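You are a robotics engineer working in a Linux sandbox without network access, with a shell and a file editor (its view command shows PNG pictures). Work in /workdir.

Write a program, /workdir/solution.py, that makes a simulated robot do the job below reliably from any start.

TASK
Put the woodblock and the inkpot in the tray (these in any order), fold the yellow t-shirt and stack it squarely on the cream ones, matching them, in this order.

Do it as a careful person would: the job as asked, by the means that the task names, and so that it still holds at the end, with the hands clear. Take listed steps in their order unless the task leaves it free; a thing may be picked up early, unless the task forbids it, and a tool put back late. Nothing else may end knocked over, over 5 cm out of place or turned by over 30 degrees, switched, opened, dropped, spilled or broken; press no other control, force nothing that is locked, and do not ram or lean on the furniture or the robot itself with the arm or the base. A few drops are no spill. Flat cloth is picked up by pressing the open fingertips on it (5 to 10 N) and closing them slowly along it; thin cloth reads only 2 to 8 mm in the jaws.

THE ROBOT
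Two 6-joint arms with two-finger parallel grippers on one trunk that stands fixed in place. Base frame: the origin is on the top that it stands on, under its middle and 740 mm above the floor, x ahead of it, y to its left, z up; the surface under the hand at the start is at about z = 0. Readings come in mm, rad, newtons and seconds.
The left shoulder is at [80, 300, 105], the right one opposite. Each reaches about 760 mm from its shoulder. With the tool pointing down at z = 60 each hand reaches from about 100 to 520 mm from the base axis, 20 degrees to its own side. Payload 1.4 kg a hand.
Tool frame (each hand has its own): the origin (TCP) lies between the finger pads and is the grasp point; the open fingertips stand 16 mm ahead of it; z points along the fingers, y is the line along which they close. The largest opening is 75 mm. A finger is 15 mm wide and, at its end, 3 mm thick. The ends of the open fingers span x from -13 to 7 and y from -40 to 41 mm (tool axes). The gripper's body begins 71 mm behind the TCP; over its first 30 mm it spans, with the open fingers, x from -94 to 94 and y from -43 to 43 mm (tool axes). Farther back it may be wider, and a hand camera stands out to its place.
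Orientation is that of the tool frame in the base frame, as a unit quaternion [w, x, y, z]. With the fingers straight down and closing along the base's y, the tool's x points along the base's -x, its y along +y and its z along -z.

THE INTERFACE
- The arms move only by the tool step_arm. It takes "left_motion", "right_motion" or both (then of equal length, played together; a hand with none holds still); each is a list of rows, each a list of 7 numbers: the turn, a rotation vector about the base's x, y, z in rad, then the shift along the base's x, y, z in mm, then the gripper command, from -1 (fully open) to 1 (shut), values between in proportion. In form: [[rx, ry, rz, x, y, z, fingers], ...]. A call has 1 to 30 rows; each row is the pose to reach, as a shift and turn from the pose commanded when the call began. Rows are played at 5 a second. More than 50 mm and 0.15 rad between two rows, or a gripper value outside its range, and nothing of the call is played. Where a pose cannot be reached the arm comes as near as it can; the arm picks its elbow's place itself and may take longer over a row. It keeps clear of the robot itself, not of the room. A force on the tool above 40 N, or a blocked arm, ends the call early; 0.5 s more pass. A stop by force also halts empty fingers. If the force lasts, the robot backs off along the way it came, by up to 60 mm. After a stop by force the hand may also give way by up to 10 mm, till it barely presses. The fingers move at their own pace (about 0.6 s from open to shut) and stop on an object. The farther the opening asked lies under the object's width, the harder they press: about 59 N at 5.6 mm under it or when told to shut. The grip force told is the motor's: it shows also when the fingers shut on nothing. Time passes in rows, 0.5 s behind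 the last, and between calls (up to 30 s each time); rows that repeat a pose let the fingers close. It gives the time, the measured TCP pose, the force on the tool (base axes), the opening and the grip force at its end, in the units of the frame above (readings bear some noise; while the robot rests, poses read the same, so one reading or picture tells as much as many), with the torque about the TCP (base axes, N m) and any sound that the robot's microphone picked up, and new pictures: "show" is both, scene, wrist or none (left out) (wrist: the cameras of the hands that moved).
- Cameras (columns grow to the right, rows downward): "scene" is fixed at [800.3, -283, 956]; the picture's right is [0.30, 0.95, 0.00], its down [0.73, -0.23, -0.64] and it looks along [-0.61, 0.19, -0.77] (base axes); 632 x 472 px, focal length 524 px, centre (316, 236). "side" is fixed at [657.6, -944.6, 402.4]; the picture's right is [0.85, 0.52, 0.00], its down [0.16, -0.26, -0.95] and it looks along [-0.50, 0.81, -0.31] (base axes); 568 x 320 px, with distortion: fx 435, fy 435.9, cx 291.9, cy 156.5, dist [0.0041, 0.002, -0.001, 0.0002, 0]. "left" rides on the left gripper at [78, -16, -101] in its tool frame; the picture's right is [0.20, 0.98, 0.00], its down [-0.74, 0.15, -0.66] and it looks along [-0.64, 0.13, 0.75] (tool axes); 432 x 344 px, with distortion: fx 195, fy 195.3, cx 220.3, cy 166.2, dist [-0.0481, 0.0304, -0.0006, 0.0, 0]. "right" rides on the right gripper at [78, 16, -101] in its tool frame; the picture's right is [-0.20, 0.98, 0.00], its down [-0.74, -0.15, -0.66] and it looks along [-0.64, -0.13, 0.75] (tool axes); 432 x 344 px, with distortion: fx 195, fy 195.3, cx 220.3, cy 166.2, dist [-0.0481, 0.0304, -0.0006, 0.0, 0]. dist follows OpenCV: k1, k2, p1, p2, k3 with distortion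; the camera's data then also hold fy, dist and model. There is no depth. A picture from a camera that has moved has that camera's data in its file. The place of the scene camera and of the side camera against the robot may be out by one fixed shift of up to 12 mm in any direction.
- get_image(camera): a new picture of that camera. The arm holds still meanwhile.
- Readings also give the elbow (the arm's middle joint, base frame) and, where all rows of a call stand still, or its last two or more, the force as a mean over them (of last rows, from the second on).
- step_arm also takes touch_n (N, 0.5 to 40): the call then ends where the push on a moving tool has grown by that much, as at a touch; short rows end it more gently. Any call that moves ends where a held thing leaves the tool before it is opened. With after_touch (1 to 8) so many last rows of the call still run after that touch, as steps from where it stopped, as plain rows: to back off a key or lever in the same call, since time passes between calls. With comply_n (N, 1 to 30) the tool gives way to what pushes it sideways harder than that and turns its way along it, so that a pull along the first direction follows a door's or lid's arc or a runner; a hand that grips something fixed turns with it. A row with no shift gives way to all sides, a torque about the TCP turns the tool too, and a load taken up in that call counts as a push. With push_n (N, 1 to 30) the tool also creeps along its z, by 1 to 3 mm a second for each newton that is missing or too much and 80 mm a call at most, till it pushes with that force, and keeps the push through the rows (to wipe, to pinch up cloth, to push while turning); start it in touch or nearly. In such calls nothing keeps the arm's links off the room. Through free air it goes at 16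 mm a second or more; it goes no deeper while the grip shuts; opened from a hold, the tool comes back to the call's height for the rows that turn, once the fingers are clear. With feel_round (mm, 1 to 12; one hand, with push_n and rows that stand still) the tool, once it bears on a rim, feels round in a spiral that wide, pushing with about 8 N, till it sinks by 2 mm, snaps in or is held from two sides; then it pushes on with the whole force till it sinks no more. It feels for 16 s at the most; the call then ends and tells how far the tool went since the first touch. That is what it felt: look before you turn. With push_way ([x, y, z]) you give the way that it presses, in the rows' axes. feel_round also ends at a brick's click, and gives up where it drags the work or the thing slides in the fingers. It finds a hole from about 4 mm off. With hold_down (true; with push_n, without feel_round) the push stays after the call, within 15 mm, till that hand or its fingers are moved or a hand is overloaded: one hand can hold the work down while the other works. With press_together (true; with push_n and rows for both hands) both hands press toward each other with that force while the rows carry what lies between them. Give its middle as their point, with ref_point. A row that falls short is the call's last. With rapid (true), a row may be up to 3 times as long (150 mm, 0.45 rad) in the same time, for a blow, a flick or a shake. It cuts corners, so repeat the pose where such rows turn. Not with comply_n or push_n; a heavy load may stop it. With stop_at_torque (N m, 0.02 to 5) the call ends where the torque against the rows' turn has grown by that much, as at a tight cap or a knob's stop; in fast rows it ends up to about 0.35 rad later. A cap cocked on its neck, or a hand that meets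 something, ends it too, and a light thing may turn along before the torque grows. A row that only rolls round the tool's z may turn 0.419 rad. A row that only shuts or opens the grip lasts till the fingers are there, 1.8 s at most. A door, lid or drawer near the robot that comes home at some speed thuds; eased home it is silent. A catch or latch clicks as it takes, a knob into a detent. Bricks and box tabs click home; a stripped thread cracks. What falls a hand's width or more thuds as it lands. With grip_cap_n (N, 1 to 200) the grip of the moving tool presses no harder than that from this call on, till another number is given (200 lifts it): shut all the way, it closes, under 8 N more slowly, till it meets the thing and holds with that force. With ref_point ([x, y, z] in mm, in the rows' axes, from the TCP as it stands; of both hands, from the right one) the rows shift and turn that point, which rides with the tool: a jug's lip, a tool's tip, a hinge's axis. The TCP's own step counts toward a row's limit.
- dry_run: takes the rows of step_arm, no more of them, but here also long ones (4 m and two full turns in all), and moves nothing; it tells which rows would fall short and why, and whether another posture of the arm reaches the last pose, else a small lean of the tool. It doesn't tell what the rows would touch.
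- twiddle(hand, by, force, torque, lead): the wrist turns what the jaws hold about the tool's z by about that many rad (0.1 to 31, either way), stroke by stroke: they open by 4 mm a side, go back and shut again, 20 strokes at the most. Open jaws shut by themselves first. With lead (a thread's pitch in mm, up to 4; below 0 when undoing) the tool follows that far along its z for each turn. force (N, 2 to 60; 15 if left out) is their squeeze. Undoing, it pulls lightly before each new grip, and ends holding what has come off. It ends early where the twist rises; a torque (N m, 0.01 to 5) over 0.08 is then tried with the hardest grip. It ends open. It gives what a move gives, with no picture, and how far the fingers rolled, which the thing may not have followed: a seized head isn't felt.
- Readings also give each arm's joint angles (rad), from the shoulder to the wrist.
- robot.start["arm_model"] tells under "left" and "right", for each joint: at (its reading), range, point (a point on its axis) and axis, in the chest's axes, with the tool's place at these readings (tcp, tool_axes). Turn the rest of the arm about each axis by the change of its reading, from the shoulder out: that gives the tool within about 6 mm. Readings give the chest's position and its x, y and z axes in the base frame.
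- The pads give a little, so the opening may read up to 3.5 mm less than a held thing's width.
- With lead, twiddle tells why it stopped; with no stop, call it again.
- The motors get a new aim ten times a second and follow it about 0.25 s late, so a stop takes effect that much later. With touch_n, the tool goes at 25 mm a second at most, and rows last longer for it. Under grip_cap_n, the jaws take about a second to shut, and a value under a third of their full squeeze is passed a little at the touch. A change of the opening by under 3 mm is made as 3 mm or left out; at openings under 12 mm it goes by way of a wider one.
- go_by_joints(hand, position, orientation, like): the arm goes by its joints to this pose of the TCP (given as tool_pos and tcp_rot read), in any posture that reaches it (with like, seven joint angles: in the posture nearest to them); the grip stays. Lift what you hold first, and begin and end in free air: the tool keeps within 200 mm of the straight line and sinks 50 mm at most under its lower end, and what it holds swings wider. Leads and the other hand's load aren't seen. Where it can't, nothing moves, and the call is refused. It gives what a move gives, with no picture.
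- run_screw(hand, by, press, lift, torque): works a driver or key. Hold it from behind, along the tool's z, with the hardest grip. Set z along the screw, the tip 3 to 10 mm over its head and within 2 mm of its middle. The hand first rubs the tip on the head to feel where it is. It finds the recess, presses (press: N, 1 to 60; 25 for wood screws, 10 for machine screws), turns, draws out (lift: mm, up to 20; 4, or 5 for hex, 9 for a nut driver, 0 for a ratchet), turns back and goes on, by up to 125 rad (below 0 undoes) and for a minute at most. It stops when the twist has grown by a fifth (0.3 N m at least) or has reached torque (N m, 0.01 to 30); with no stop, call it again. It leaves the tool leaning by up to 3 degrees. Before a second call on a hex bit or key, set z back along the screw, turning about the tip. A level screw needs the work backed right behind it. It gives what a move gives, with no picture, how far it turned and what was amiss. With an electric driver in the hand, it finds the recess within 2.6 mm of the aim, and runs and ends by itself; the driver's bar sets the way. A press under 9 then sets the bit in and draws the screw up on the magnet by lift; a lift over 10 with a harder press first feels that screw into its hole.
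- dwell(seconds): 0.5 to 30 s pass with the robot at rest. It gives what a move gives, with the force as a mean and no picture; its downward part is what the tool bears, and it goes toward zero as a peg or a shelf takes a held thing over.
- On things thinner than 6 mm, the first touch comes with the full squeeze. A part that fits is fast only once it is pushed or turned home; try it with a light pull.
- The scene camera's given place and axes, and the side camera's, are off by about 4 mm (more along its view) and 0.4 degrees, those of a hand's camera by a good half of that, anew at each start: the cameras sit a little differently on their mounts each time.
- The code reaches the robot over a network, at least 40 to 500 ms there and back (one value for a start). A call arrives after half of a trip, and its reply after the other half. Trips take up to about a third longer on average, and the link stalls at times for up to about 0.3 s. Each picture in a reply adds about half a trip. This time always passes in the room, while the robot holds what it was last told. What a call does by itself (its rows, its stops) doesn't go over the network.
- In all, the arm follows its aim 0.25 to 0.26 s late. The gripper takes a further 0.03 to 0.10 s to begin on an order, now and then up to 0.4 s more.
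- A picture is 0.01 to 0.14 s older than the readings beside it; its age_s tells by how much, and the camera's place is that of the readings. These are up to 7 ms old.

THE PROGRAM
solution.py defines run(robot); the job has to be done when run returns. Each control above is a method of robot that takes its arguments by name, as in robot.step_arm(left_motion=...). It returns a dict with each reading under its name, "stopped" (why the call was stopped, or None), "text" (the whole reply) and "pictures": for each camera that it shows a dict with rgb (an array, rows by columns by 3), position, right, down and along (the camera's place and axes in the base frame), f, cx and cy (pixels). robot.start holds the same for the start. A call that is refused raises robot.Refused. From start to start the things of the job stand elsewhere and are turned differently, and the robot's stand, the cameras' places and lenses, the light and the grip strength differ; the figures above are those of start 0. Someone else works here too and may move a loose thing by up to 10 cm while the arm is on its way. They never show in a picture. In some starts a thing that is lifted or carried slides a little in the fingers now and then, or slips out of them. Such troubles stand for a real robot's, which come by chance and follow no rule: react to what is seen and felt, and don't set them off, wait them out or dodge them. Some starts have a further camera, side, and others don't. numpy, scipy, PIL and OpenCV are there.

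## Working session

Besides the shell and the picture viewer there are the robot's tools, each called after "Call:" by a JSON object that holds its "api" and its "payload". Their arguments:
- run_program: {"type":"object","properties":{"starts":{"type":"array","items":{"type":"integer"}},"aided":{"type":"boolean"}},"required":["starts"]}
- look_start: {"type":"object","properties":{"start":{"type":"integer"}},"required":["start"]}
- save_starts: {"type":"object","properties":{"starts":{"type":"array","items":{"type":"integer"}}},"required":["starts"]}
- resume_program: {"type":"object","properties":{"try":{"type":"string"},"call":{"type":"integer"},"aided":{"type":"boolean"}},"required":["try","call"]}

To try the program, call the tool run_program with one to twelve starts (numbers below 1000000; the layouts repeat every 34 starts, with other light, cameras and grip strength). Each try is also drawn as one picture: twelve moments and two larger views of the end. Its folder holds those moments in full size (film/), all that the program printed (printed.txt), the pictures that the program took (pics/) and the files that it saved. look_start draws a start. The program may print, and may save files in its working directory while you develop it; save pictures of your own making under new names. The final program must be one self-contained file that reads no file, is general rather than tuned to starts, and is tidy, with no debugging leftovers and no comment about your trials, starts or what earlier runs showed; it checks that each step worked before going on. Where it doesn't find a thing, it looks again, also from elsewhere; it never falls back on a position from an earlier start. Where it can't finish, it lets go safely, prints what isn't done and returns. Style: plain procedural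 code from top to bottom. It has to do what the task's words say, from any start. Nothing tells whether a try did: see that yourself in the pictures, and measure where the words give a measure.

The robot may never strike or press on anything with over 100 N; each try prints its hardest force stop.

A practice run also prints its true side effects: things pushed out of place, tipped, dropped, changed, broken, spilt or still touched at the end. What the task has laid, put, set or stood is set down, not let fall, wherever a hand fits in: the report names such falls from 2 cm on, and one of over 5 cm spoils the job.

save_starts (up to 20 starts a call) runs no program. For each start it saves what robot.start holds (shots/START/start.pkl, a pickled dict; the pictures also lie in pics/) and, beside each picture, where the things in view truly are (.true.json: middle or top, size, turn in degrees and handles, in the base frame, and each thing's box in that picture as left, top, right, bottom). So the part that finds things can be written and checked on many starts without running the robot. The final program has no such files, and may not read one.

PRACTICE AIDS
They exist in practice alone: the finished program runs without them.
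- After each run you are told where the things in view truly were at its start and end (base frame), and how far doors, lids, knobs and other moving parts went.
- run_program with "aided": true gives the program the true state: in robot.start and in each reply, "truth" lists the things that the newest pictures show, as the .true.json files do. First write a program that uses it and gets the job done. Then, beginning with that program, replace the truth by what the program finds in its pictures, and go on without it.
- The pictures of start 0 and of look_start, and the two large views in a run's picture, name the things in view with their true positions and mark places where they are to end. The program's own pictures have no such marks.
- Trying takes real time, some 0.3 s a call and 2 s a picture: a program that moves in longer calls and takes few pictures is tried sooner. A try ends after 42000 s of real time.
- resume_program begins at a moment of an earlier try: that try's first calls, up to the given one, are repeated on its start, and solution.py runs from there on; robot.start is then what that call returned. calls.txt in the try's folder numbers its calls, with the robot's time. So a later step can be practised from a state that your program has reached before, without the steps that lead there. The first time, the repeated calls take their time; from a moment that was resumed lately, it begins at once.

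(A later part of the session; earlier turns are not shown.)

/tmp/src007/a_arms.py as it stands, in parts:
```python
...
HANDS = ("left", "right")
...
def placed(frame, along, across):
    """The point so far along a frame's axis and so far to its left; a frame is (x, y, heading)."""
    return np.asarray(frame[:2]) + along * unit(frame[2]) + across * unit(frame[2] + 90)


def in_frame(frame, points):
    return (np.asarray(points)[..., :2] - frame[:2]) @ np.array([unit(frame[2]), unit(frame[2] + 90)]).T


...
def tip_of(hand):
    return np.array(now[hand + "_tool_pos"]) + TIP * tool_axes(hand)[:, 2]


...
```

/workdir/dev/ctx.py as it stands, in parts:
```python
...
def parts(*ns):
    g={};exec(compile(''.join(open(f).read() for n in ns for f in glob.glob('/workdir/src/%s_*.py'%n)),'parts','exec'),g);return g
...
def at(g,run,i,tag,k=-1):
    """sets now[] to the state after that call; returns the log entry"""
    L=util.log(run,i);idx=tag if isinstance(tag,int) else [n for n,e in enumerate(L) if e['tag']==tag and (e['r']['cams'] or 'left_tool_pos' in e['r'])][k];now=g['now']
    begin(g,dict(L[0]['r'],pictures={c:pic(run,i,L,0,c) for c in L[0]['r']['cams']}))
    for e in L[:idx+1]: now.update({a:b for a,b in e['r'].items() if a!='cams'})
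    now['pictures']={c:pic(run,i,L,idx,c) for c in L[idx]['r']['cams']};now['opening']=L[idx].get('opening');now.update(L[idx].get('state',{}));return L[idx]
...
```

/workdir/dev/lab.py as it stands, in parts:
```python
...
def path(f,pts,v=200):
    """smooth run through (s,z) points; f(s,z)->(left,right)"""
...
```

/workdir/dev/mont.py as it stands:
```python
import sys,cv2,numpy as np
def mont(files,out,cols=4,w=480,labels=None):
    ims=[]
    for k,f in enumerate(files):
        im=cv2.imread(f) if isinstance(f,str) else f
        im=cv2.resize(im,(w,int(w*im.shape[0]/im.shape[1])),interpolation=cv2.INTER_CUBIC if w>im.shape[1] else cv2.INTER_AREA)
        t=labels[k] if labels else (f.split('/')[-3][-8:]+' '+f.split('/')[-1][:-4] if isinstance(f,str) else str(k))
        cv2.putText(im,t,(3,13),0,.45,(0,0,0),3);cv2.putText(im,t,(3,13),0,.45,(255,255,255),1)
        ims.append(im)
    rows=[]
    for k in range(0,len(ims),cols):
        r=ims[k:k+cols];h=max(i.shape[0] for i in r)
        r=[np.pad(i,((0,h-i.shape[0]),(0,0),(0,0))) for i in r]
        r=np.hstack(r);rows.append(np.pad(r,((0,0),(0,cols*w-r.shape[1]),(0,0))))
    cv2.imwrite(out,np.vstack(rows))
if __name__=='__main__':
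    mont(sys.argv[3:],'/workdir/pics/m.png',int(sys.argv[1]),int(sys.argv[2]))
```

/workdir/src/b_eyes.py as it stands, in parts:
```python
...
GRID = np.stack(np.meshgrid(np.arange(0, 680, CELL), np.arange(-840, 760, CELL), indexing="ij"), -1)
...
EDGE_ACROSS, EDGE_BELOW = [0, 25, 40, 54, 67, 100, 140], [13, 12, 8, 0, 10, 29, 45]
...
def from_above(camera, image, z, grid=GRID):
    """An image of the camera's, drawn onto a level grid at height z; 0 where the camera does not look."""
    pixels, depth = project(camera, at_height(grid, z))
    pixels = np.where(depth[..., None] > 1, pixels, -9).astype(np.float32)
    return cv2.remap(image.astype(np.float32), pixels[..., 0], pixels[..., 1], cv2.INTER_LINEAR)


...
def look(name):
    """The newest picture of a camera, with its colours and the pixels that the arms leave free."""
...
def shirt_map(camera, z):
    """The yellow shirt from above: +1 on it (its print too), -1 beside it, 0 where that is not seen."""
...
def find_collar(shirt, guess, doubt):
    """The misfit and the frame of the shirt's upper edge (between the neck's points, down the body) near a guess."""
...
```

```bash
cd /workdir; for f in ctx util sheet fin wr notes moved strip replay sim; do echo "--- $f"; cat dev/$f.py; done; cat dev/pair.sh
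```

```text
--- ctx
"""the program's functions, with the readings of a logged call"""
import sys;sys.path.insert(0,'/workdir/dev');import util,numpy as np,cv2,glob
from mont import mont
def prog(f='/workdir/solution.py'):
    g={};exec(compile(open(f).read(),f,'exec'),g);return g
def parts(*ns):
    g={};exec(compile(''.join(open(f).read() for n in ns for f in glob.glob('/workdir/src/%s_*.py'%n)),'parts','exec'),g);return g
def begin(g,s):
    now=g['now'];now.clear();now.update(s);now['opening']={'left':75.,'right':75.};now['scene']=s['pictures']['scene']
    if 'table_hues' in g: now['table']={c:g['table_hues'](s['pictures'][c]) for c in('scene','left','right')};now['scene shift']=np.zeros(3)
def pic(run,i,L,n,cam):
    fs=sorted(glob.glob(f'/workdir/runs/{run:03d}_start{i}/pics/*_{cam}.png'));k=sum(cam in e['r']['cams'] for e in L[:n])
    return dict(L[n]['r']['cams'][cam],rgb=cv2.imread(fs[k])[...,::-1].copy())
def at(g,run,i,tag,k=-1):
    """sets now[] to the state after that call; returns the log entry"""
    L=util.log(run,i);idx=tag if isinstance(tag,int) else [n for n,e in enumerate(L) if e['tag']==tag and (e['r']['cams'] or 'left_tool_pos' in e['r'])][k];now=g['now']
    begin(g,dict(L[0]['r'],pictures={c:pic(run,i,L,0,c) for c in L[0]['r']['cams']}))
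    for e in L[:idx+1]: now.update({a:b for a,b in e['r'].items() if a!='cams'})
    now['pictures']={c:pic(run,i,L,idx,c) for c in L[idx]['r']['cams']};now['opening']=L[idx].get('opening');now.update(L[idx].get('state',{}));return L[idx]
def pose(x,k=90): return np.array([*x['centre'][:2],x['yaw']%180-k])
--- util
import pickle,json,numpy as np,cv2
def proj(p,P):
    d=np.asarray(P,float)-np.array(p['position']);x=d@p['right'];y=d@p['down'];z=d@p['along']
    x,y=x/z,y/z
    if p.get('dist') is not None:
        k1,k2,p1,p2,k3=p['dist'];r=x*x+y*y;s=1+k1*r+k2*r*r+k3*r**3
        x,y=x*s+2*p1*x*y+p2*(r+2*x*x),y*s+p1*(r+2*y*y)+2*p2*x*y
    return np.stack([p['f']*x+p['cx'],p.get('fy',p['f'])*y+p['cy']],-1)
def start(i): return pickle.load(open(f'/workdir/shots/{i%34}/start.pkl','rb'))
def things(i):
    T={}
    for c in ['side','left','right','scene']:
        for x in json.load(open(f'/workdir/shots/{i%34}/pics/000_{c}.true.json'))['things']:
            n=x['name']
            if n=='tray' and 'top' in x: n='traytop'
            if n.startswith('folded'): n='cream%d'%(x['centre'][2]>30)
            T[n]=x
    return T
def load(f):
    p=json.load(open(f[:-4]+'.json'));p['rgb']=cv2.imread(f)[...,::-1].copy()
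    for k in ('position','right','down','along'):p[k]=np.array(p[k])
    return p
import glob
def topview(p,x0=0,x1=620,y0=-800,y1=200,z=3,s=1.):
    X,Y=np.meshgrid(np.arange(x0,x1,s),np.arange(y0,y1,s),indexing='ij')
    uv=proj(p,np.stack([X,Y,z+0*X],-1)).astype(np.float32)
    return cv2.remap(p['rgb'][...,::-1].copy(),uv[...,0],uv[...,1],cv2.INTER_CUBIC)
def log(run,i): return pickle.load(open(f'/workdir/runs/{run:03d}_start{i}/log.pkl','rb'))
def pics(run,i,tag,cam):
    """files of the pictures that camera took in calls with this tag"""
    L=log(run,i);fs=sorted(glob.glob(f'/workdir/runs/{run:03d}_start{i}/pics/*_{cam}.png'))
    tags=[e['tag'] for e in L if cam in e['r']['cams']]
    return [f for f,t in zip(fs,tags) if t==tag]
def yel(e): return ([x for x in e['r'].get('truth') or [] if x['name'].startswith('yel')] or [None])[0]
def crop(p,P,mm,n=480):
    u=proj(p,P);s=np.dot(np.array(P)-p['position'],p['along'])/p['f'];k=n/(mm/s)
    return cv2.warpAffine(p['rgb'][...,::-1].copy(),np.array([[k,0,n/2-k*u[0]],[0,k,n/2-k*u[1]]]),(n,n),flags=cv2.INTER_CUBIC)
--- sheet
"""sheet.py run ids.. : top views of each stage"""
import sys;sys.path.insert(0,'/workdir/dev')
from ctx import *
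g=parts('a','b');now=g['now'];run=int(sys.argv[1]);ims=[];labs=[]
def last(L,tag,cam): 
    k=[n for n,e in enumerate(L) if e['tag']==tag and cam in e['r']['cams']];return k
for i in map(int,sys.argv[2:]):
    L=util.log(run,i);p=pose(util.things(i)['cream1']);row=0
    for tag,z,mm,k in(('see_shirt.clear_view',4,520,0),('fold_in_half.carry',None,560,0),('take_side.clear_view',58,460,0),('fold_sides.carry',None,460,0),('fold_sides.carry',None,460,1),('see_shirt.clear_view',70,340,-1)):
        cam='side' if z is None and last(L,tag,'side') else 'scene';idx=last(L,tag,cam)
        if len(idx)<=max(k,0): ims.append(np.zeros((320,320,3),np.uint8));labs.append('');continue
        e=at(g,run,i,idx[k]);c=now['pictures'][cam];y=[util.yel(x) for x in L[:idx[k]+1] if util.yel(x)][-1];t=np.array(y['centre'])
        if z==70: t=p
        ims.append(util.crop(c,t,mm,320) if z is None else util.topview(c,t[0]-mm/2,t[0]+mm/2,t[1]-mm/2,t[1]+mm/2,z,mm/320));labs.append('%d %s'%(i,tag[:14]))
mont(ims,'/workdir/pics/m.png',6,320,labs)
--- fin
"""fin.py run ids: final packet from the wrist (rectified), scene (rectified), side"""
import sys;sys.path.insert(0,'/workdir/dev')
from ctx import *
g=parts('a','b');globals().update({k:v for k,v in g.items() if k[0]!='_'});run=int(sys.argv[1]);ims=[];labs=[]
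for i in map(int,sys.argv[2:]):
    L=util.log(run,i);cr=[x for e in L for x in e['r'].get('truth') or [] if x['name'].startswith('folded') and x['centre'][2]>30][-1];p=pose(cr)
    A=[n for n,e in enumerate(L) if e['tag'].startswith('after')];S=[n for n in A if 'side' in L[n]['r']['cams']];W=[n for n in A if 'left' in L[n]['r']['cams']][:2]
    sc=[n for n,e in enumerate(L) if 'scene' in e['r']['cams']];n0=[n for n in sc if n<A[0]][-1]
    for n,cam in [(n,'left') for n in W]+[(n0,'scene'),(S[0],'side'),(sc[-1],'scene'),(S[-1],'side')]:
        c=pic(run,i,L,n,cam);y=[util.yel(x) for x in L[:n+1] if util.yel(x)][-1]
        if cam=='side': ims.append(util.crop(c,np.array([*p[:2],50]),330,320))
        elif cam=='scene': ims.append(util.crop(c,np.array([*p[:2],50]),360,320))
        else:
            st=np.arange(-160,160.);G=np.stack(np.meshgrid(st,st,indexing='ij'),-1);G=p[:2]+G[...,:1]*unit(p[2])+G[...,1:]*unit(p[2]+90)
            im=from_above(c,c['rgb'][...,::-1],68,G).astype(np.uint8);cv2.rectangle(im,(160-94,160-114),(160+94,160+114),(0,0,255),1)
            for q in y['corners']: cv2.circle(im,tuple((in_frame(p,q)[::-1]+160).astype(int)),3,(255,0,255),-1)
            ims.append(im)
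        labs.append('%d %s top %d'%(i,cam,y['top_z']-48))
mont(ims,'/workdir/pics/m.png',6,320,labs)
--- wr
"""wr.py run tag:cam:k,... ids : raw pictures"""
import sys;sys.path.insert(0,'/workdir/dev')
from ctx import *
import os
run=int(sys.argv[1]);specs=[s.split(':') for s in sys.argv[2].split(',')];ims=[];labs=[]
for i in map(int,sys.argv[3:]):
    L=util.log(run,i)
    for tag,cam,k in specs:
        idx=[n for n,e in enumerate(L) if e['tag']==tag and cam in e['r']['cams']]
        try: n=idx[int(k)];ims.append(pic(run,i,L,n,cam)['rgb'][...,::-1].copy());labs.append('%d %d %s %s'%(i,n,tag[-14:],cam))
        except IndexError: ims.append(np.zeros((344,432,3),np.uint8));labs.append('')
mont(ims,'/workdir/pics/m.png',int(os.environ.get('C',len(specs))),int(os.environ.get('W',432)),labs)
--- notes
"""notes.py run kinds ids"""
import sys;sys.path.insert(0,'/workdir/dev')
from ctx import *
np.set_printoptions(precision=0,suppress=True,linewidth=200,legacy='1.25')
def f(x):
    if isinstance(x,dict): return ' '.join(k[0]+'%.1f'%v for k,v in x.items())
    if isinstance(x,(float,np.floating)): return '%.1f'%x
    if isinstance(x,(list,tuple,np.ndarray)): return '['+' '.join(f(v) if isinstance(v,(list,tuple)) else '%.0f'%v for v in x)+']'
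    return str(x)
for i in map(int,sys.argv[3:]):
    L=util.log(int(sys.argv[1]),i);print(i,f(pose(util.things(i)['cream1'])),' | '.join(n[0]+' '+' '.join(map(f,n[1:])) for e in L for n in e.get('notes',[]) if n[0] in sys.argv[2].split()))
--- moved
"""moved.py run ids: at which calls the tray, board, creams moved"""
import sys;sys.path.insert(0,'/workdir/dev')
from ctx import *
np.set_printoptions(precision=0,suppress=True,linewidth=200,legacy='1.25')
for i in map(int,sys.argv[2:]):
    L=util.log(int(sys.argv[1]),i);P={}
    for k,e in enumerate(L):
        for x in e['r'].get('truth') or []:
            n=x['name']
            if 'centre' not in x or n[:3] in('yel','ink','woo'): continue
            if n.startswith('folded'): n='cream%d'%(x['centre'][2]>30)
            p=np.array([*x['centre'][:2],x.get('yaw',0)])
            if n in P and abs(p-P[n][0]).max()>2.5: print(i,n,'calls',P[n][1],k,e['tag'],p-P[n][0])
            P[n]=(p,k)
--- strip
"""strip.py run tagprefix ids.. : crops of every side/scene picture from a tag on"""
import sys;sys.path.insert(0,'/workdir/dev')
from ctx import *
run=int(sys.argv[1]);pre=sys.argv[2];cam=sys.argv[3];mm=float(sys.argv[4]);ims=[];labs=[];N=0;rows=[]
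for i in map(int,sys.argv[5:]):
    L=util.log(run,i);row=[]
    for n,e in enumerate(L):
        if any(e['tag'].startswith(p) for p in pre.split(',')) and cam in e['r']['cams']:
            c=pic(run,i,L,n,cam);y=[util.yel(x) for x in L[:n+1] if util.yel(x)][-1]
            row.append((util.crop(c,np.array(y['centre']),mm,380) if cam in('side','scene') else cv2.resize(c['rgb'][...,::-1],(380,380)),'%d %d %s'%(i,n,e['tag'][-12:])))
    rows.append(row)
N=min(max(map(len,rows)),5)
for r in rows:
    r=r[:N]+[(np.zeros((380,380,3),np.uint8),'')]*(N-len(r));ims+=[x[0] for x in r];labs+=[x[1] for x in r]
mont(ims,'/workdir/pics/m.png',N,380,labs)
--- replay
"""real rows of run 6 on the local cloth, drawn from the real cameras"""
import os,sys;os.environ['Q']='1'
from ctx import *
import sim,lab,cloth
from lab import X,V,Rz,Rot
g=prog('/workdir/dev/probe006.py');mat=eval(sys.argv[1]);ims=[];labs=[];np.set_printoptions(precision=0,suppress=True,linewidth=200)
def both(s,i,tag,k,cam,P,mm):
    at(g,6,i,tag,k);p=g['now']['pictures'][cam];a=util.crop(p,P,mm,300);q=dict(p,dist=None)
    def project(A): d=A-q['position'];z=d@q['along'];return np.c_[(util.proj(q,A)-util.proj(q,P))*300/mm*((P-q['position'])@q['along'])/q['f']+150,1/z]
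    im,m,z=cloth.draw(project,q['position'],300,300);im[~m]=(120,130,120);ims.extend([a,np.clip(im,0,255).astype(np.uint8)[...,::-1].copy()]);labs.extend(['%d %s'%(i,tag),'local'])
for i in map(int,sys.argv[3:]):
    s=sim.Sim(i,g);cloth.material(*mat);p=s.T['cream1'];lab.world(s.front,(*p['centre'][:2],p['yaw']-90));s.dragged=True;s.picture=lambda n:None;L=util.log(6,i)
    N={n[0]:n[1:] for e in L[::-1] for n in e.get('notes',[]) if isinstance(n[0],str)};col=N['collar'][1]+[*N['collar'][3],0]
    cloth.flat(col[:2],col[2]);lab.world(2000,(-900,0,0));lab.wait(.6);go=False
    def pose(r,h): return np.array(r[h+'_tool_pos']),Rot.from_quat(np.roll(r[h+'_tcp_rot'],-1)).as_matrix()
    for e in L:
        if 'left_tool_pos' not in e['r']: continue
        go=go or e['tag']=='shoulder_pinch'
        if go:
            a=dict(e['args']);a.pop('show',None)
            for h in sim.HS:
                s.c[h]=(*pose(last['r'],h),last['opening'][h]);m=a.get(h+'_motion')
                if m:
                    m=np.array(m);err=pose(e['r'],h)[0]-s.c[h][0]-m[-1,3:6];m[:,3:6]+=np.linspace(0,1,len(m)+1)[1:,None]*err*[1,1,'push_n' not in a];a[h+'_motion']=m.tolist()
            s.step_arm(**a);P=(s.c['left'][0]+s.c['right'][0])/2
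            if e['tag']=='hang':
                both(s,i,'hang',-1,'side',P-[0,0,200],560);lab.world(s.front,(*p['centre'][:2],p['yaw']-90));O=N['O'][0]
                print(i,'hang hem',[[*g['in_frame'](O,c).round().astype(int).tolist(),int(c[2])] for c in (lab.at(440,-166),lab.at(440,166))],'real',[[*g['in_frame'](O,c).round().astype(int).tolist(),int(c[2])] for c in N['hang'][1][:2]])
            if e['tag']=='half_let':
                lab.wait(1);O2=N['O2'][0];A=g['in_frame'](O2,X[:,:2]);both(s,i,'look3',0,'scene',np.array([*g['placed'](O2,70,0),10]),480)
                print('   far',A[abs(A[:,1])<30,0].max().round(),'near',A[:,0].min().round(),'top',X[:,2].max().round(),'real',N['half far'][0][2],N['half far'][2].min(),N['half far'][5]);break
        last=e
mont(ims,sys.argv[2],4,300,labs)
--- sim
"""stand-in robot: kinematics, lag, the local cloth and flat-shaded pictures"""
import sys,os,pickle,json,time,numpy as np,cv2
sys.path.insert(0,'/workdir/dev')
import util,kin,lab,cloth
from lab import HANDS as LH,A3,tick,boxtris,X,V,at
from kin import Rot,Rz
HS=('left','right')
np.set_printoptions(precision=1,suppress=True,linewidth=200,legacy='1.25');COLS=int(os.environ.get('COLS',8))
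CLOTH=not os.environ.get('NOCLOTH')
class Sim:
    class Refused(Exception): pass
    def __init__(s,i,g):
        s.g=g;s.s0=util.start(i);s.T=util.things(i);s.t=0;s.n=0;s.i=i;s.ims=[];s.dragged=False;s.held={};s.worst={}
        s.c={h:(np.array(s.s0[h+'_tool_pos']),Rot.from_quat(np.roll(s.s0[h+'_tcp_rot'],-1)).as_matrix(),75.) for h in HS}
        b=s.T['stock board'];p=s.T['cream1'];s.front=480 if b['centre'][0]<310 else 530 if b['centre'][0]<355 else 580
        cloth.material(*[(15,.5,.6),(13,.8,.4),(17,.4,.8)][int(os.environ.get('MAT',0))])
        lab.world(s.front,(*p['centre'][:2],p['yaw']-90));s.err=np.random.RandomState(i).randn(3)*[6,6,2]
        cloth.flat(np.array(s.T['yellow t-shirt']['centre'][:2])-[100,0],0);c=X[:,:2].mean(0);X[:,:2]=c+(X[:,:2]-c)*.5
        for h in LH.values(): h['at']=[]
        s.start=s.rep(['scene','left','right'])
    def balls(s,h): p,R,_=s.c[h];return s.g['arm_shape'](h,p+16*R[:,2],R)[1]
    def picture(s,name):
        c={k:v for k,v in s.s0['pictures'][name].items() if k!='rgb'};H,W=s.s0['pictures'][name]['rgb'].shape[:2]
        if name in HS:
            p,R,_=s.c[name];p0=np.array(s.s0[name+'_tool_pos']);R0=Rot.from_quat(np.roll(s.s0[name+'_tcp_rot'],-1)).as_matrix();M=R@R0.T
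            c.update(position=p+M@(c['position']-p0),**{k:M@c[k] for k in('right','down','along')})
        c['dist']=None;t=dict(c);t['position']=c['position']+(s.err if name=='scene' else 0)
        def project(A): d=A-t['position'];z=d@t['along'];return np.c_[util.proj(t,A),np.where(z>5,1/np.maximum(z,1),-1)]
        B=[]
        for n,col in(('stock board',(205,170,120)),('cream1',(235,230,215)),('cream0',(235,230,215)),('tray',(70,100,160)),('inkpot',(50,110,75)),('woodblock',(205,165,115))):
            x=s.T[n];B+=[boxtris(np.array(x['centre']),np.array([20.3,5.5,20]),a,col) for a in range(0,180,30)] if n=='inkpot' else [boxtris(np.array(x['centre']),np.array(x['size'])/2,x['yaw'],col)]
        im,m,z=cloth.draw(project,t['position'],W,H,(np.vstack([b[0] for b in B]),np.vstack([b[1] for b in B])))
        v,u=np.mgrid[:H,:W];ray=((u-t['cx'])/t['f'])[...,None]*t['right']+((v-t['cy'])/t.get('fy',t['f']))[...,None]*t['down']+t['along']
        P=t['position']+ray*(t['position'][2]/np.maximum(-ray[...,2],1e-3))[...,None];im[~m]=np.where((P[...,0]<s.front)[...,None],(132,142,126),(110,75,50))[~m]
        for h in HS:
            if h==name: continue
            for b,r in zip(s.balls(h),s.g['RADII']):
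                q=project(b[None])[0]
                if q[2]>0: im[((u-q[0])**2+(v-q[1])**2<(r*t['f']*q[2])**2)&(z<q[2])]=(55,55,58)
        c['rgb']=np.clip(im,0,255).astype(np.uint8);return c
    def rep(s,cams=(),text=''):
        r=dict(time_s=s.t,stopped=None,text=text,pictures={c:s.picture(c) for c in cams})
        for h,(p,R,w) in s.c.items():
            r[h+'_tool_pos']=list(p);r[h+'_tcp_rot']=list(np.roll(Rot.from_matrix(R).as_quat(),1));r[h+'_force']=[0,0,0];r[h+'_mean force']=[0,0,0]
            r[h+'_grip_width']=max(w,min(s.T[s.held[h][0]]['size'][:2])-2 if h in s.held else (4.2 if 'side' in str(s.g.get('TAG')) else 2.6) if LH[h[0]]['at'] or not(CLOTH and s.dragged) else 0)
        y=s.T['yellow t-shirt']
        if s.dragged:
            rect=cv2.boxPoints(cv2.minAreaRect(X[:,:2].astype(np.float32)))
            y=dict(name=y['name'],centre=X[:,:3].mean(0).tolist(),own_corners=[at(*a).round().tolist() for a in((440,-166),(440,166),(165,205),(165,-205))],neck=((at(0,60)+at(0,-60)+at(12,0))/3).tolist(),top_z=float(X[:,2].max()),corners=[[*map(float,q),0] for q in rect])
        r['truth']=[x for n,x in s.T.items() if n!='yellow t-shirt']+[y]
        if 'scene' in cams or 'side' in cams: tg=s.g.get('TAG',[s.n])[0];hang=any(H['at'] for H in LH.values());lab.shot('',('x' if 'sides' in tg else 'y') if hang else 't',520);s.ims.append((tg,lab.IMS[-1] if 'scene' in cams and s.dragged else None))
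        return r
    def get_image(s,camera): s.t+=.3;return s.rep([camera])
    def dry_run(s,**k): return s.rep()
    def grab(s,h,p,R,w):
        z0=p[2]+16*R[2,2];c0=p+16*R[:,2];H=LH[h[0]];J=[];ex=R[:,0]*[1,1,0];ex/=np.linalg.norm(ex);ey=R[:,1];up=A3(0,0,1)
        for x in(-6,5):
            for k in(-1,0,1):
                c=c0+x*ex+k*w/2*ey;hs=cloth.hits(c);n=len(hs)
                for j,(z,t,wt) in enumerate(hs):
                    cur=A3(c[0],c[1],z);m=n-1-j;q1=c0+x*ex+(k*(1.6+2.2*m)*ey+(1.5+2*m)*up if k else (w/2-1+2.2*m)*up);qp=c+(1.2+2.1*m)*up
                    a=[t,wt,R.T@(cur-p),cur];H['at'].append(a);J.append((a,a[2].copy(),R.T@(q1-p),R.T@(qp-p),k))
        return J
    def step_arm(s,left_motion=None,right_motion=None,rapid=False,push_n=None,show='none',**kw):
        s.n+=1;M={h:m for h,m in zip(HS,(left_motion,right_motion)) if m};n=len(left_motion or right_motion);text='';tag=s.g.get('TAG',[s.n])[0]
        assert all(len(m)==n for m in M.values()) and 1<=n<=30 and not(rapid and push_n)
        seq={}
        for h,m in M.items():
            p0,R0,w0=s.c[h];seq[h]=[s.c[h]];k=3 if rapid else 1
            for row in m:
                p=p0+row[3:6];R=Rot.from_rotvec(row[:3]).as_matrix()@R0;lp,lR,_=seq[h][-1]
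                assert np.linalg.norm(p-lp)<=50*k and Rot.from_matrix(R@lR.T).magnitude()<=.15*k and abs(row[6])<=1,(h,tag,np.linalg.norm(p-lp),Rot.from_matrix(R@lR.T).magnitude(),row[6])
                q,mg=kin.ik(h,p,R)
                if mg<0: s.worst[tag,h,'unreach']=min(s.worst.get((tag,h,'unreach'),0),round(mg,2))
                dq=np.abs(q-kin.ik(h,lp,lR)[0]).max()
                if dq>.62: s.worst[tag,h,'jump']=max(s.worst.get((tag,h,'jump'),0),round(dq,2))
                seq[h].append((p,R,37.5*(1-row[6])))
        for k in range(1,n+1):
            for h in M: s.c[h]=seq[h][k]
            d=s.g['gap'](s.balls('left'),s.g['RADII'],s.balls('right'),s.g['RADII'])
            if d<15: s.worst[tag,'gap']=min(s.worst.get((tag,'gap'),99),round(d))
        live=CLOTH and s.dragged
        for h in M:
            p,R,w=s.c[h];tip=p+16*R[:,2]
            if h in s.held:
                nm,off,dy=s.held[h];s.T[nm]['centre']=(tip+R@off).tolist();s.T[nm]['yaw']=dy+np.degrees(np.arctan2(R[1,1],R[0,1]))
                if w>20: del s.held[h];s.T[nm]['centre'][2]=10+s.T[nm]['size'][2]/2
            elif w<1 and not push_n and seq[h][0][2]>20:
                for nm in('inkpot','woodblock'):
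                    if np.linalg.norm(tip-s.T[nm]['centre'])<30: s.held[h]=(nm,R.T@(s.T[nm]['centre']-tip),s.T[nm]['yaw']-np.degrees(np.arctan2(R[1,1],R[0,1])))
        if push_n:
            J=[]
            for h in M:
                p,R,w=s.c[h];p=p.copy();p[2]=-16*R[2,2]+(48 if s.g['in_frame'](np.array([*s.T['cream1']['centre'][:2],0]),p).__abs__().max()<112 and abs(p[1]-s.T['cream1']['centre'][1])<105 else 0);s.c[h]=(p,R,w);LH[h[0]].update(p=p,R=R)
                if live and w<1: J+=s.grab(h,p,R,seq[h][0][2])
            for u in np.arange(1,7)/6*live:
                for a,q0,q1,qp,k in J: a[2][:]=q0+(qp-q0)*u
                if live: tick()
            for u in np.arange(1,25)/24*live:
                for a,q0,q1,qp,k in J: a[2][:]=qp+(q1-qp)*(u if k else np.sqrt(1-(1-u)**2))
                if live: tick()
        elif live and any(LH[h[0]]['at'] for h in HS):
            ts=np.clip((np.arange(1,6*n+16)[:,None]-np.arange(3,11))/6,0,n)
            for T in ts:
                for h in M:
                    p=np.mean([seq[h][min(int(t),n-1)][0]*(1-(t-min(int(t),n-1)))+seq[h][min(int(t),n-1)+1][0]*(t-min(int(t),n-1)) for t in T],0);t=T.mean();k=min(int(t),n-1)
                    R=Rot.from_rotvec(Rot.from_matrix(seq[h][k+1][1]@seq[h][k][1].T).as_rotvec()*(t-k)).as_matrix()@seq[h][k][1];LH[h[0]].update(p=p,R=R)
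                    if seq[h][k][2]>15: LH[h[0]]['at']=[]
                tick()
        if not s.dragged and 'right' in M and seq['right'][0][2]<1 and s.c['right'][2]>15:
            s.dragged=True;tip=s.c['right'][0];f='/tmp/dragged.npy'
            if not os.path.exists(f):
                lab.world(2000,(-900,0,0));cloth.flat((0,0),0);lab.wait(.5);lab.pinch((400,120,0),(400,-120,0));lab.go((340,100,170),(340,-100,170));lab.go((200,90,130),(200,-90,130));lab.go((130,70,50),(130,-100,50));lab.go((190,60,50),(190,-100,50));lab.let();lab.wait(1);lab.save(f);p=s.T['cream1'];lab.world(s.front,(*p['centre'][:2],p['yaw']-90))
            lab.load(f);X[:,:2]-=(at(0,56)+at(0,-56))[:2]/2;X[:,:3]=X[:,:3]@Rz(np.radians(-10)).T+[tip[0]-120,tip[1]-205,0]
        if 0:
            cloth.flat((0,0),0);X[:,0]=np.minimum(X[:,0],500-X[:,0]);X[:,:2]+=s.c['right'][0][:2]+[-50,135]
        elif not CLOTH and s.dragged and len(M)==2 and seq['right'][0][2]<1 and s.c['right'][2]>15:
            a,b=[s.c[h][0] for h in HS];ang=np.arctan2(*(a-b)[1::-1])-np.pi/2;cloth.flat((0,0),0);X[:,0]=np.minimum(X[:,0],460-X[:,0])-48;X[:,1]=np.clip(X[:,1],-190,190);X[:,:3]=X[:,:3]@Rz(ang).T+(a+b)/2*[1,1,0]+[0,0,50*(a[2]>50)]
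        s.t+=n*.2+.8
        return s.rep({'both':['scene',*M],'scene':['scene'],'wrist':list(M),'none':[]}[show],text)
if __name__=='__main__':
    from mont import mont
    src=open('/workdir/solution.py').read();os.makedirs('/tmp/fk%d'%os.getpid(),exist_ok=True);os.chdir('/tmp/fk%d'%os.getpid());ims=[];labs=[]
    for i in map(int,sys.argv[1:]):
        g={};exec(compile(src,'solution.py','exec'),g);exec(os.environ.get('SET',''),g);f=Sim(i,g);t=time.time()
        if os.environ.get('Q'): g['print']=lambda *a,**k:print(*a) if str(a[0])[:4] in('TROU','Stop') else None
        g['run'](f);p=f.T['cream1']
        print('start',i,'time',round(f.t,1),'calls',f.n,'cpu',round(time.time()-t,1),f.worst,lab.fmt(lab.judge(p['centre'],p['yaw']-90)) if CLOTH and np.median(X[:,2])>45 else '')
        if os.environ.get('L'): [print(e['tag'],np.array(e['r'].get('left_tool_pos',0)).round(),np.array(e['r'].get('right_tool_pos',0)).round(),e['strain'] and {h:max(v) for h,v in e['strain'].items()},e.get('notes')) for e in g['LOG'] if any(t in e['tag'] for t in os.environ['L'].split())]
        if os.environ.get('N'): print(*[n for e in g['LOG'] for n in e.get('notes',[]) if n[0] in os.environ['N'].split()])
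        print('   strain',{(e['tag'],h[0]):max(v) for e in g.get('LOG',[]) for h,v in (e['strain'] or {}).items() if max(v)>2.5})
        for tg,im in f.ims:
            if any(t in tg for t in os.environ.get('TAGS','.').split()) and im is not None: ims.append(im);labs.append('%d %s'%(i,tg[:22]))
        if CLOTH: lab.shot('end','t',330);ims.append(lab.IMS[-1]);labs.append('end');k=-len(ims)%COLS;ims+=[0*ims[-1]]*k;labs+=['']*k
    if CLOTH: mont(ims,os.environ.get('OUT','/workdir/pics/m.png'),COLS,int(os.environ.get('W',240)),labs)
    os.system('rm -rf /tmp/fk%d'%os.getpid())
#!/bin/bash
# pair.sh "env a" "starts a" "env b" "starts b"
cd /workdir; export Q=1
(eval "$1 OUT=/tmp/o0.png python3 dev/sim.py $2" >/tmp/a.txt 2>&1 & eval "$3 OUT=/tmp/o1.png python3 dev/sim.py $4" >/tmp/b.txt 2>&1; wait); cat /tmp/a.txt /tmp/b.txt | grep -v "strain {}"
[ -z "$NOCLOTH" ] && python3 -c "
import cv2,numpy as np
cv2.imwrite('/workdir/pics/m.png',np.vstack([cv2.imread('/tmp/o%d.png'%k) for k in (0,1)]))"
true
```

```bash
cd /workdir; cat > dev/t9.py <<'EOF'
"""wrist views at the shoulder hover, with the scene's collar (red) and a local fit (blue)"""
import sys;sys.path.insert(0,'/workdir/dev')
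from ctx import *
g=parts('a','b','c','e');globals().update({k:v for k,v in g.items() if k[0]!='_'});run=int(sys.argv[1]);ims=[];labs=[]
np.set_printoptions(precision=0,suppress=True,linewidth=200,legacy='1.25')
for i in map(int,sys.argv[2:]):
    L=util.log(run,i);N={n[0]:n[1:] for e in L for n in e.get('notes',[])};col=N['collar1'][1]
    at(g,run,i,'take_shoulders.hover')
    for h in HANDS:
        c=look(h);sh=shirt_map(c,4);t=tip_of(h)
        loc=sh*(np.linalg.norm(GRID-t[:2],axis=-1)<125)
        m,f=find_collar(loc,col,np.array([30,30,8]))
        st=np.arange(-130,130.,260/320);G=t[:2]+np.stack(np.meshgrid(st,st,indexing='ij'),-1)
        im=from_above(c,c['rgb'][...,::-1],4,G).astype(np.uint8)
        for fr,cc in((col,(0,0,255)),(f,(255,0,0))):
            a=np.arange(-140,141,4.);P=np.array([placed(fr,np.interp(abs(v),EDGE_ACROSS,EDGE_BELOW),v) for v in a])
            cv2.polylines(im,[(((P-t[:2])[:,::-1]+130)*320/260).astype(np.int32)],False,cc,1)
        cv2.circle(im,(160,160),3,(255,0,255),-1)
        ims.append(im);labs.append('%d %s %s %.1f'%(i,h[0],in_frame(col,f).round(),m))
mont(ims,'/workdir/pics/m.png',6,320,labs)
EOF
python3 dev/t9.py 8 68 71 73 74 77 79 81 85 87 90 92 94
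```

```text
parts:457: RuntimeWarning: overflow encountered in multiply
```

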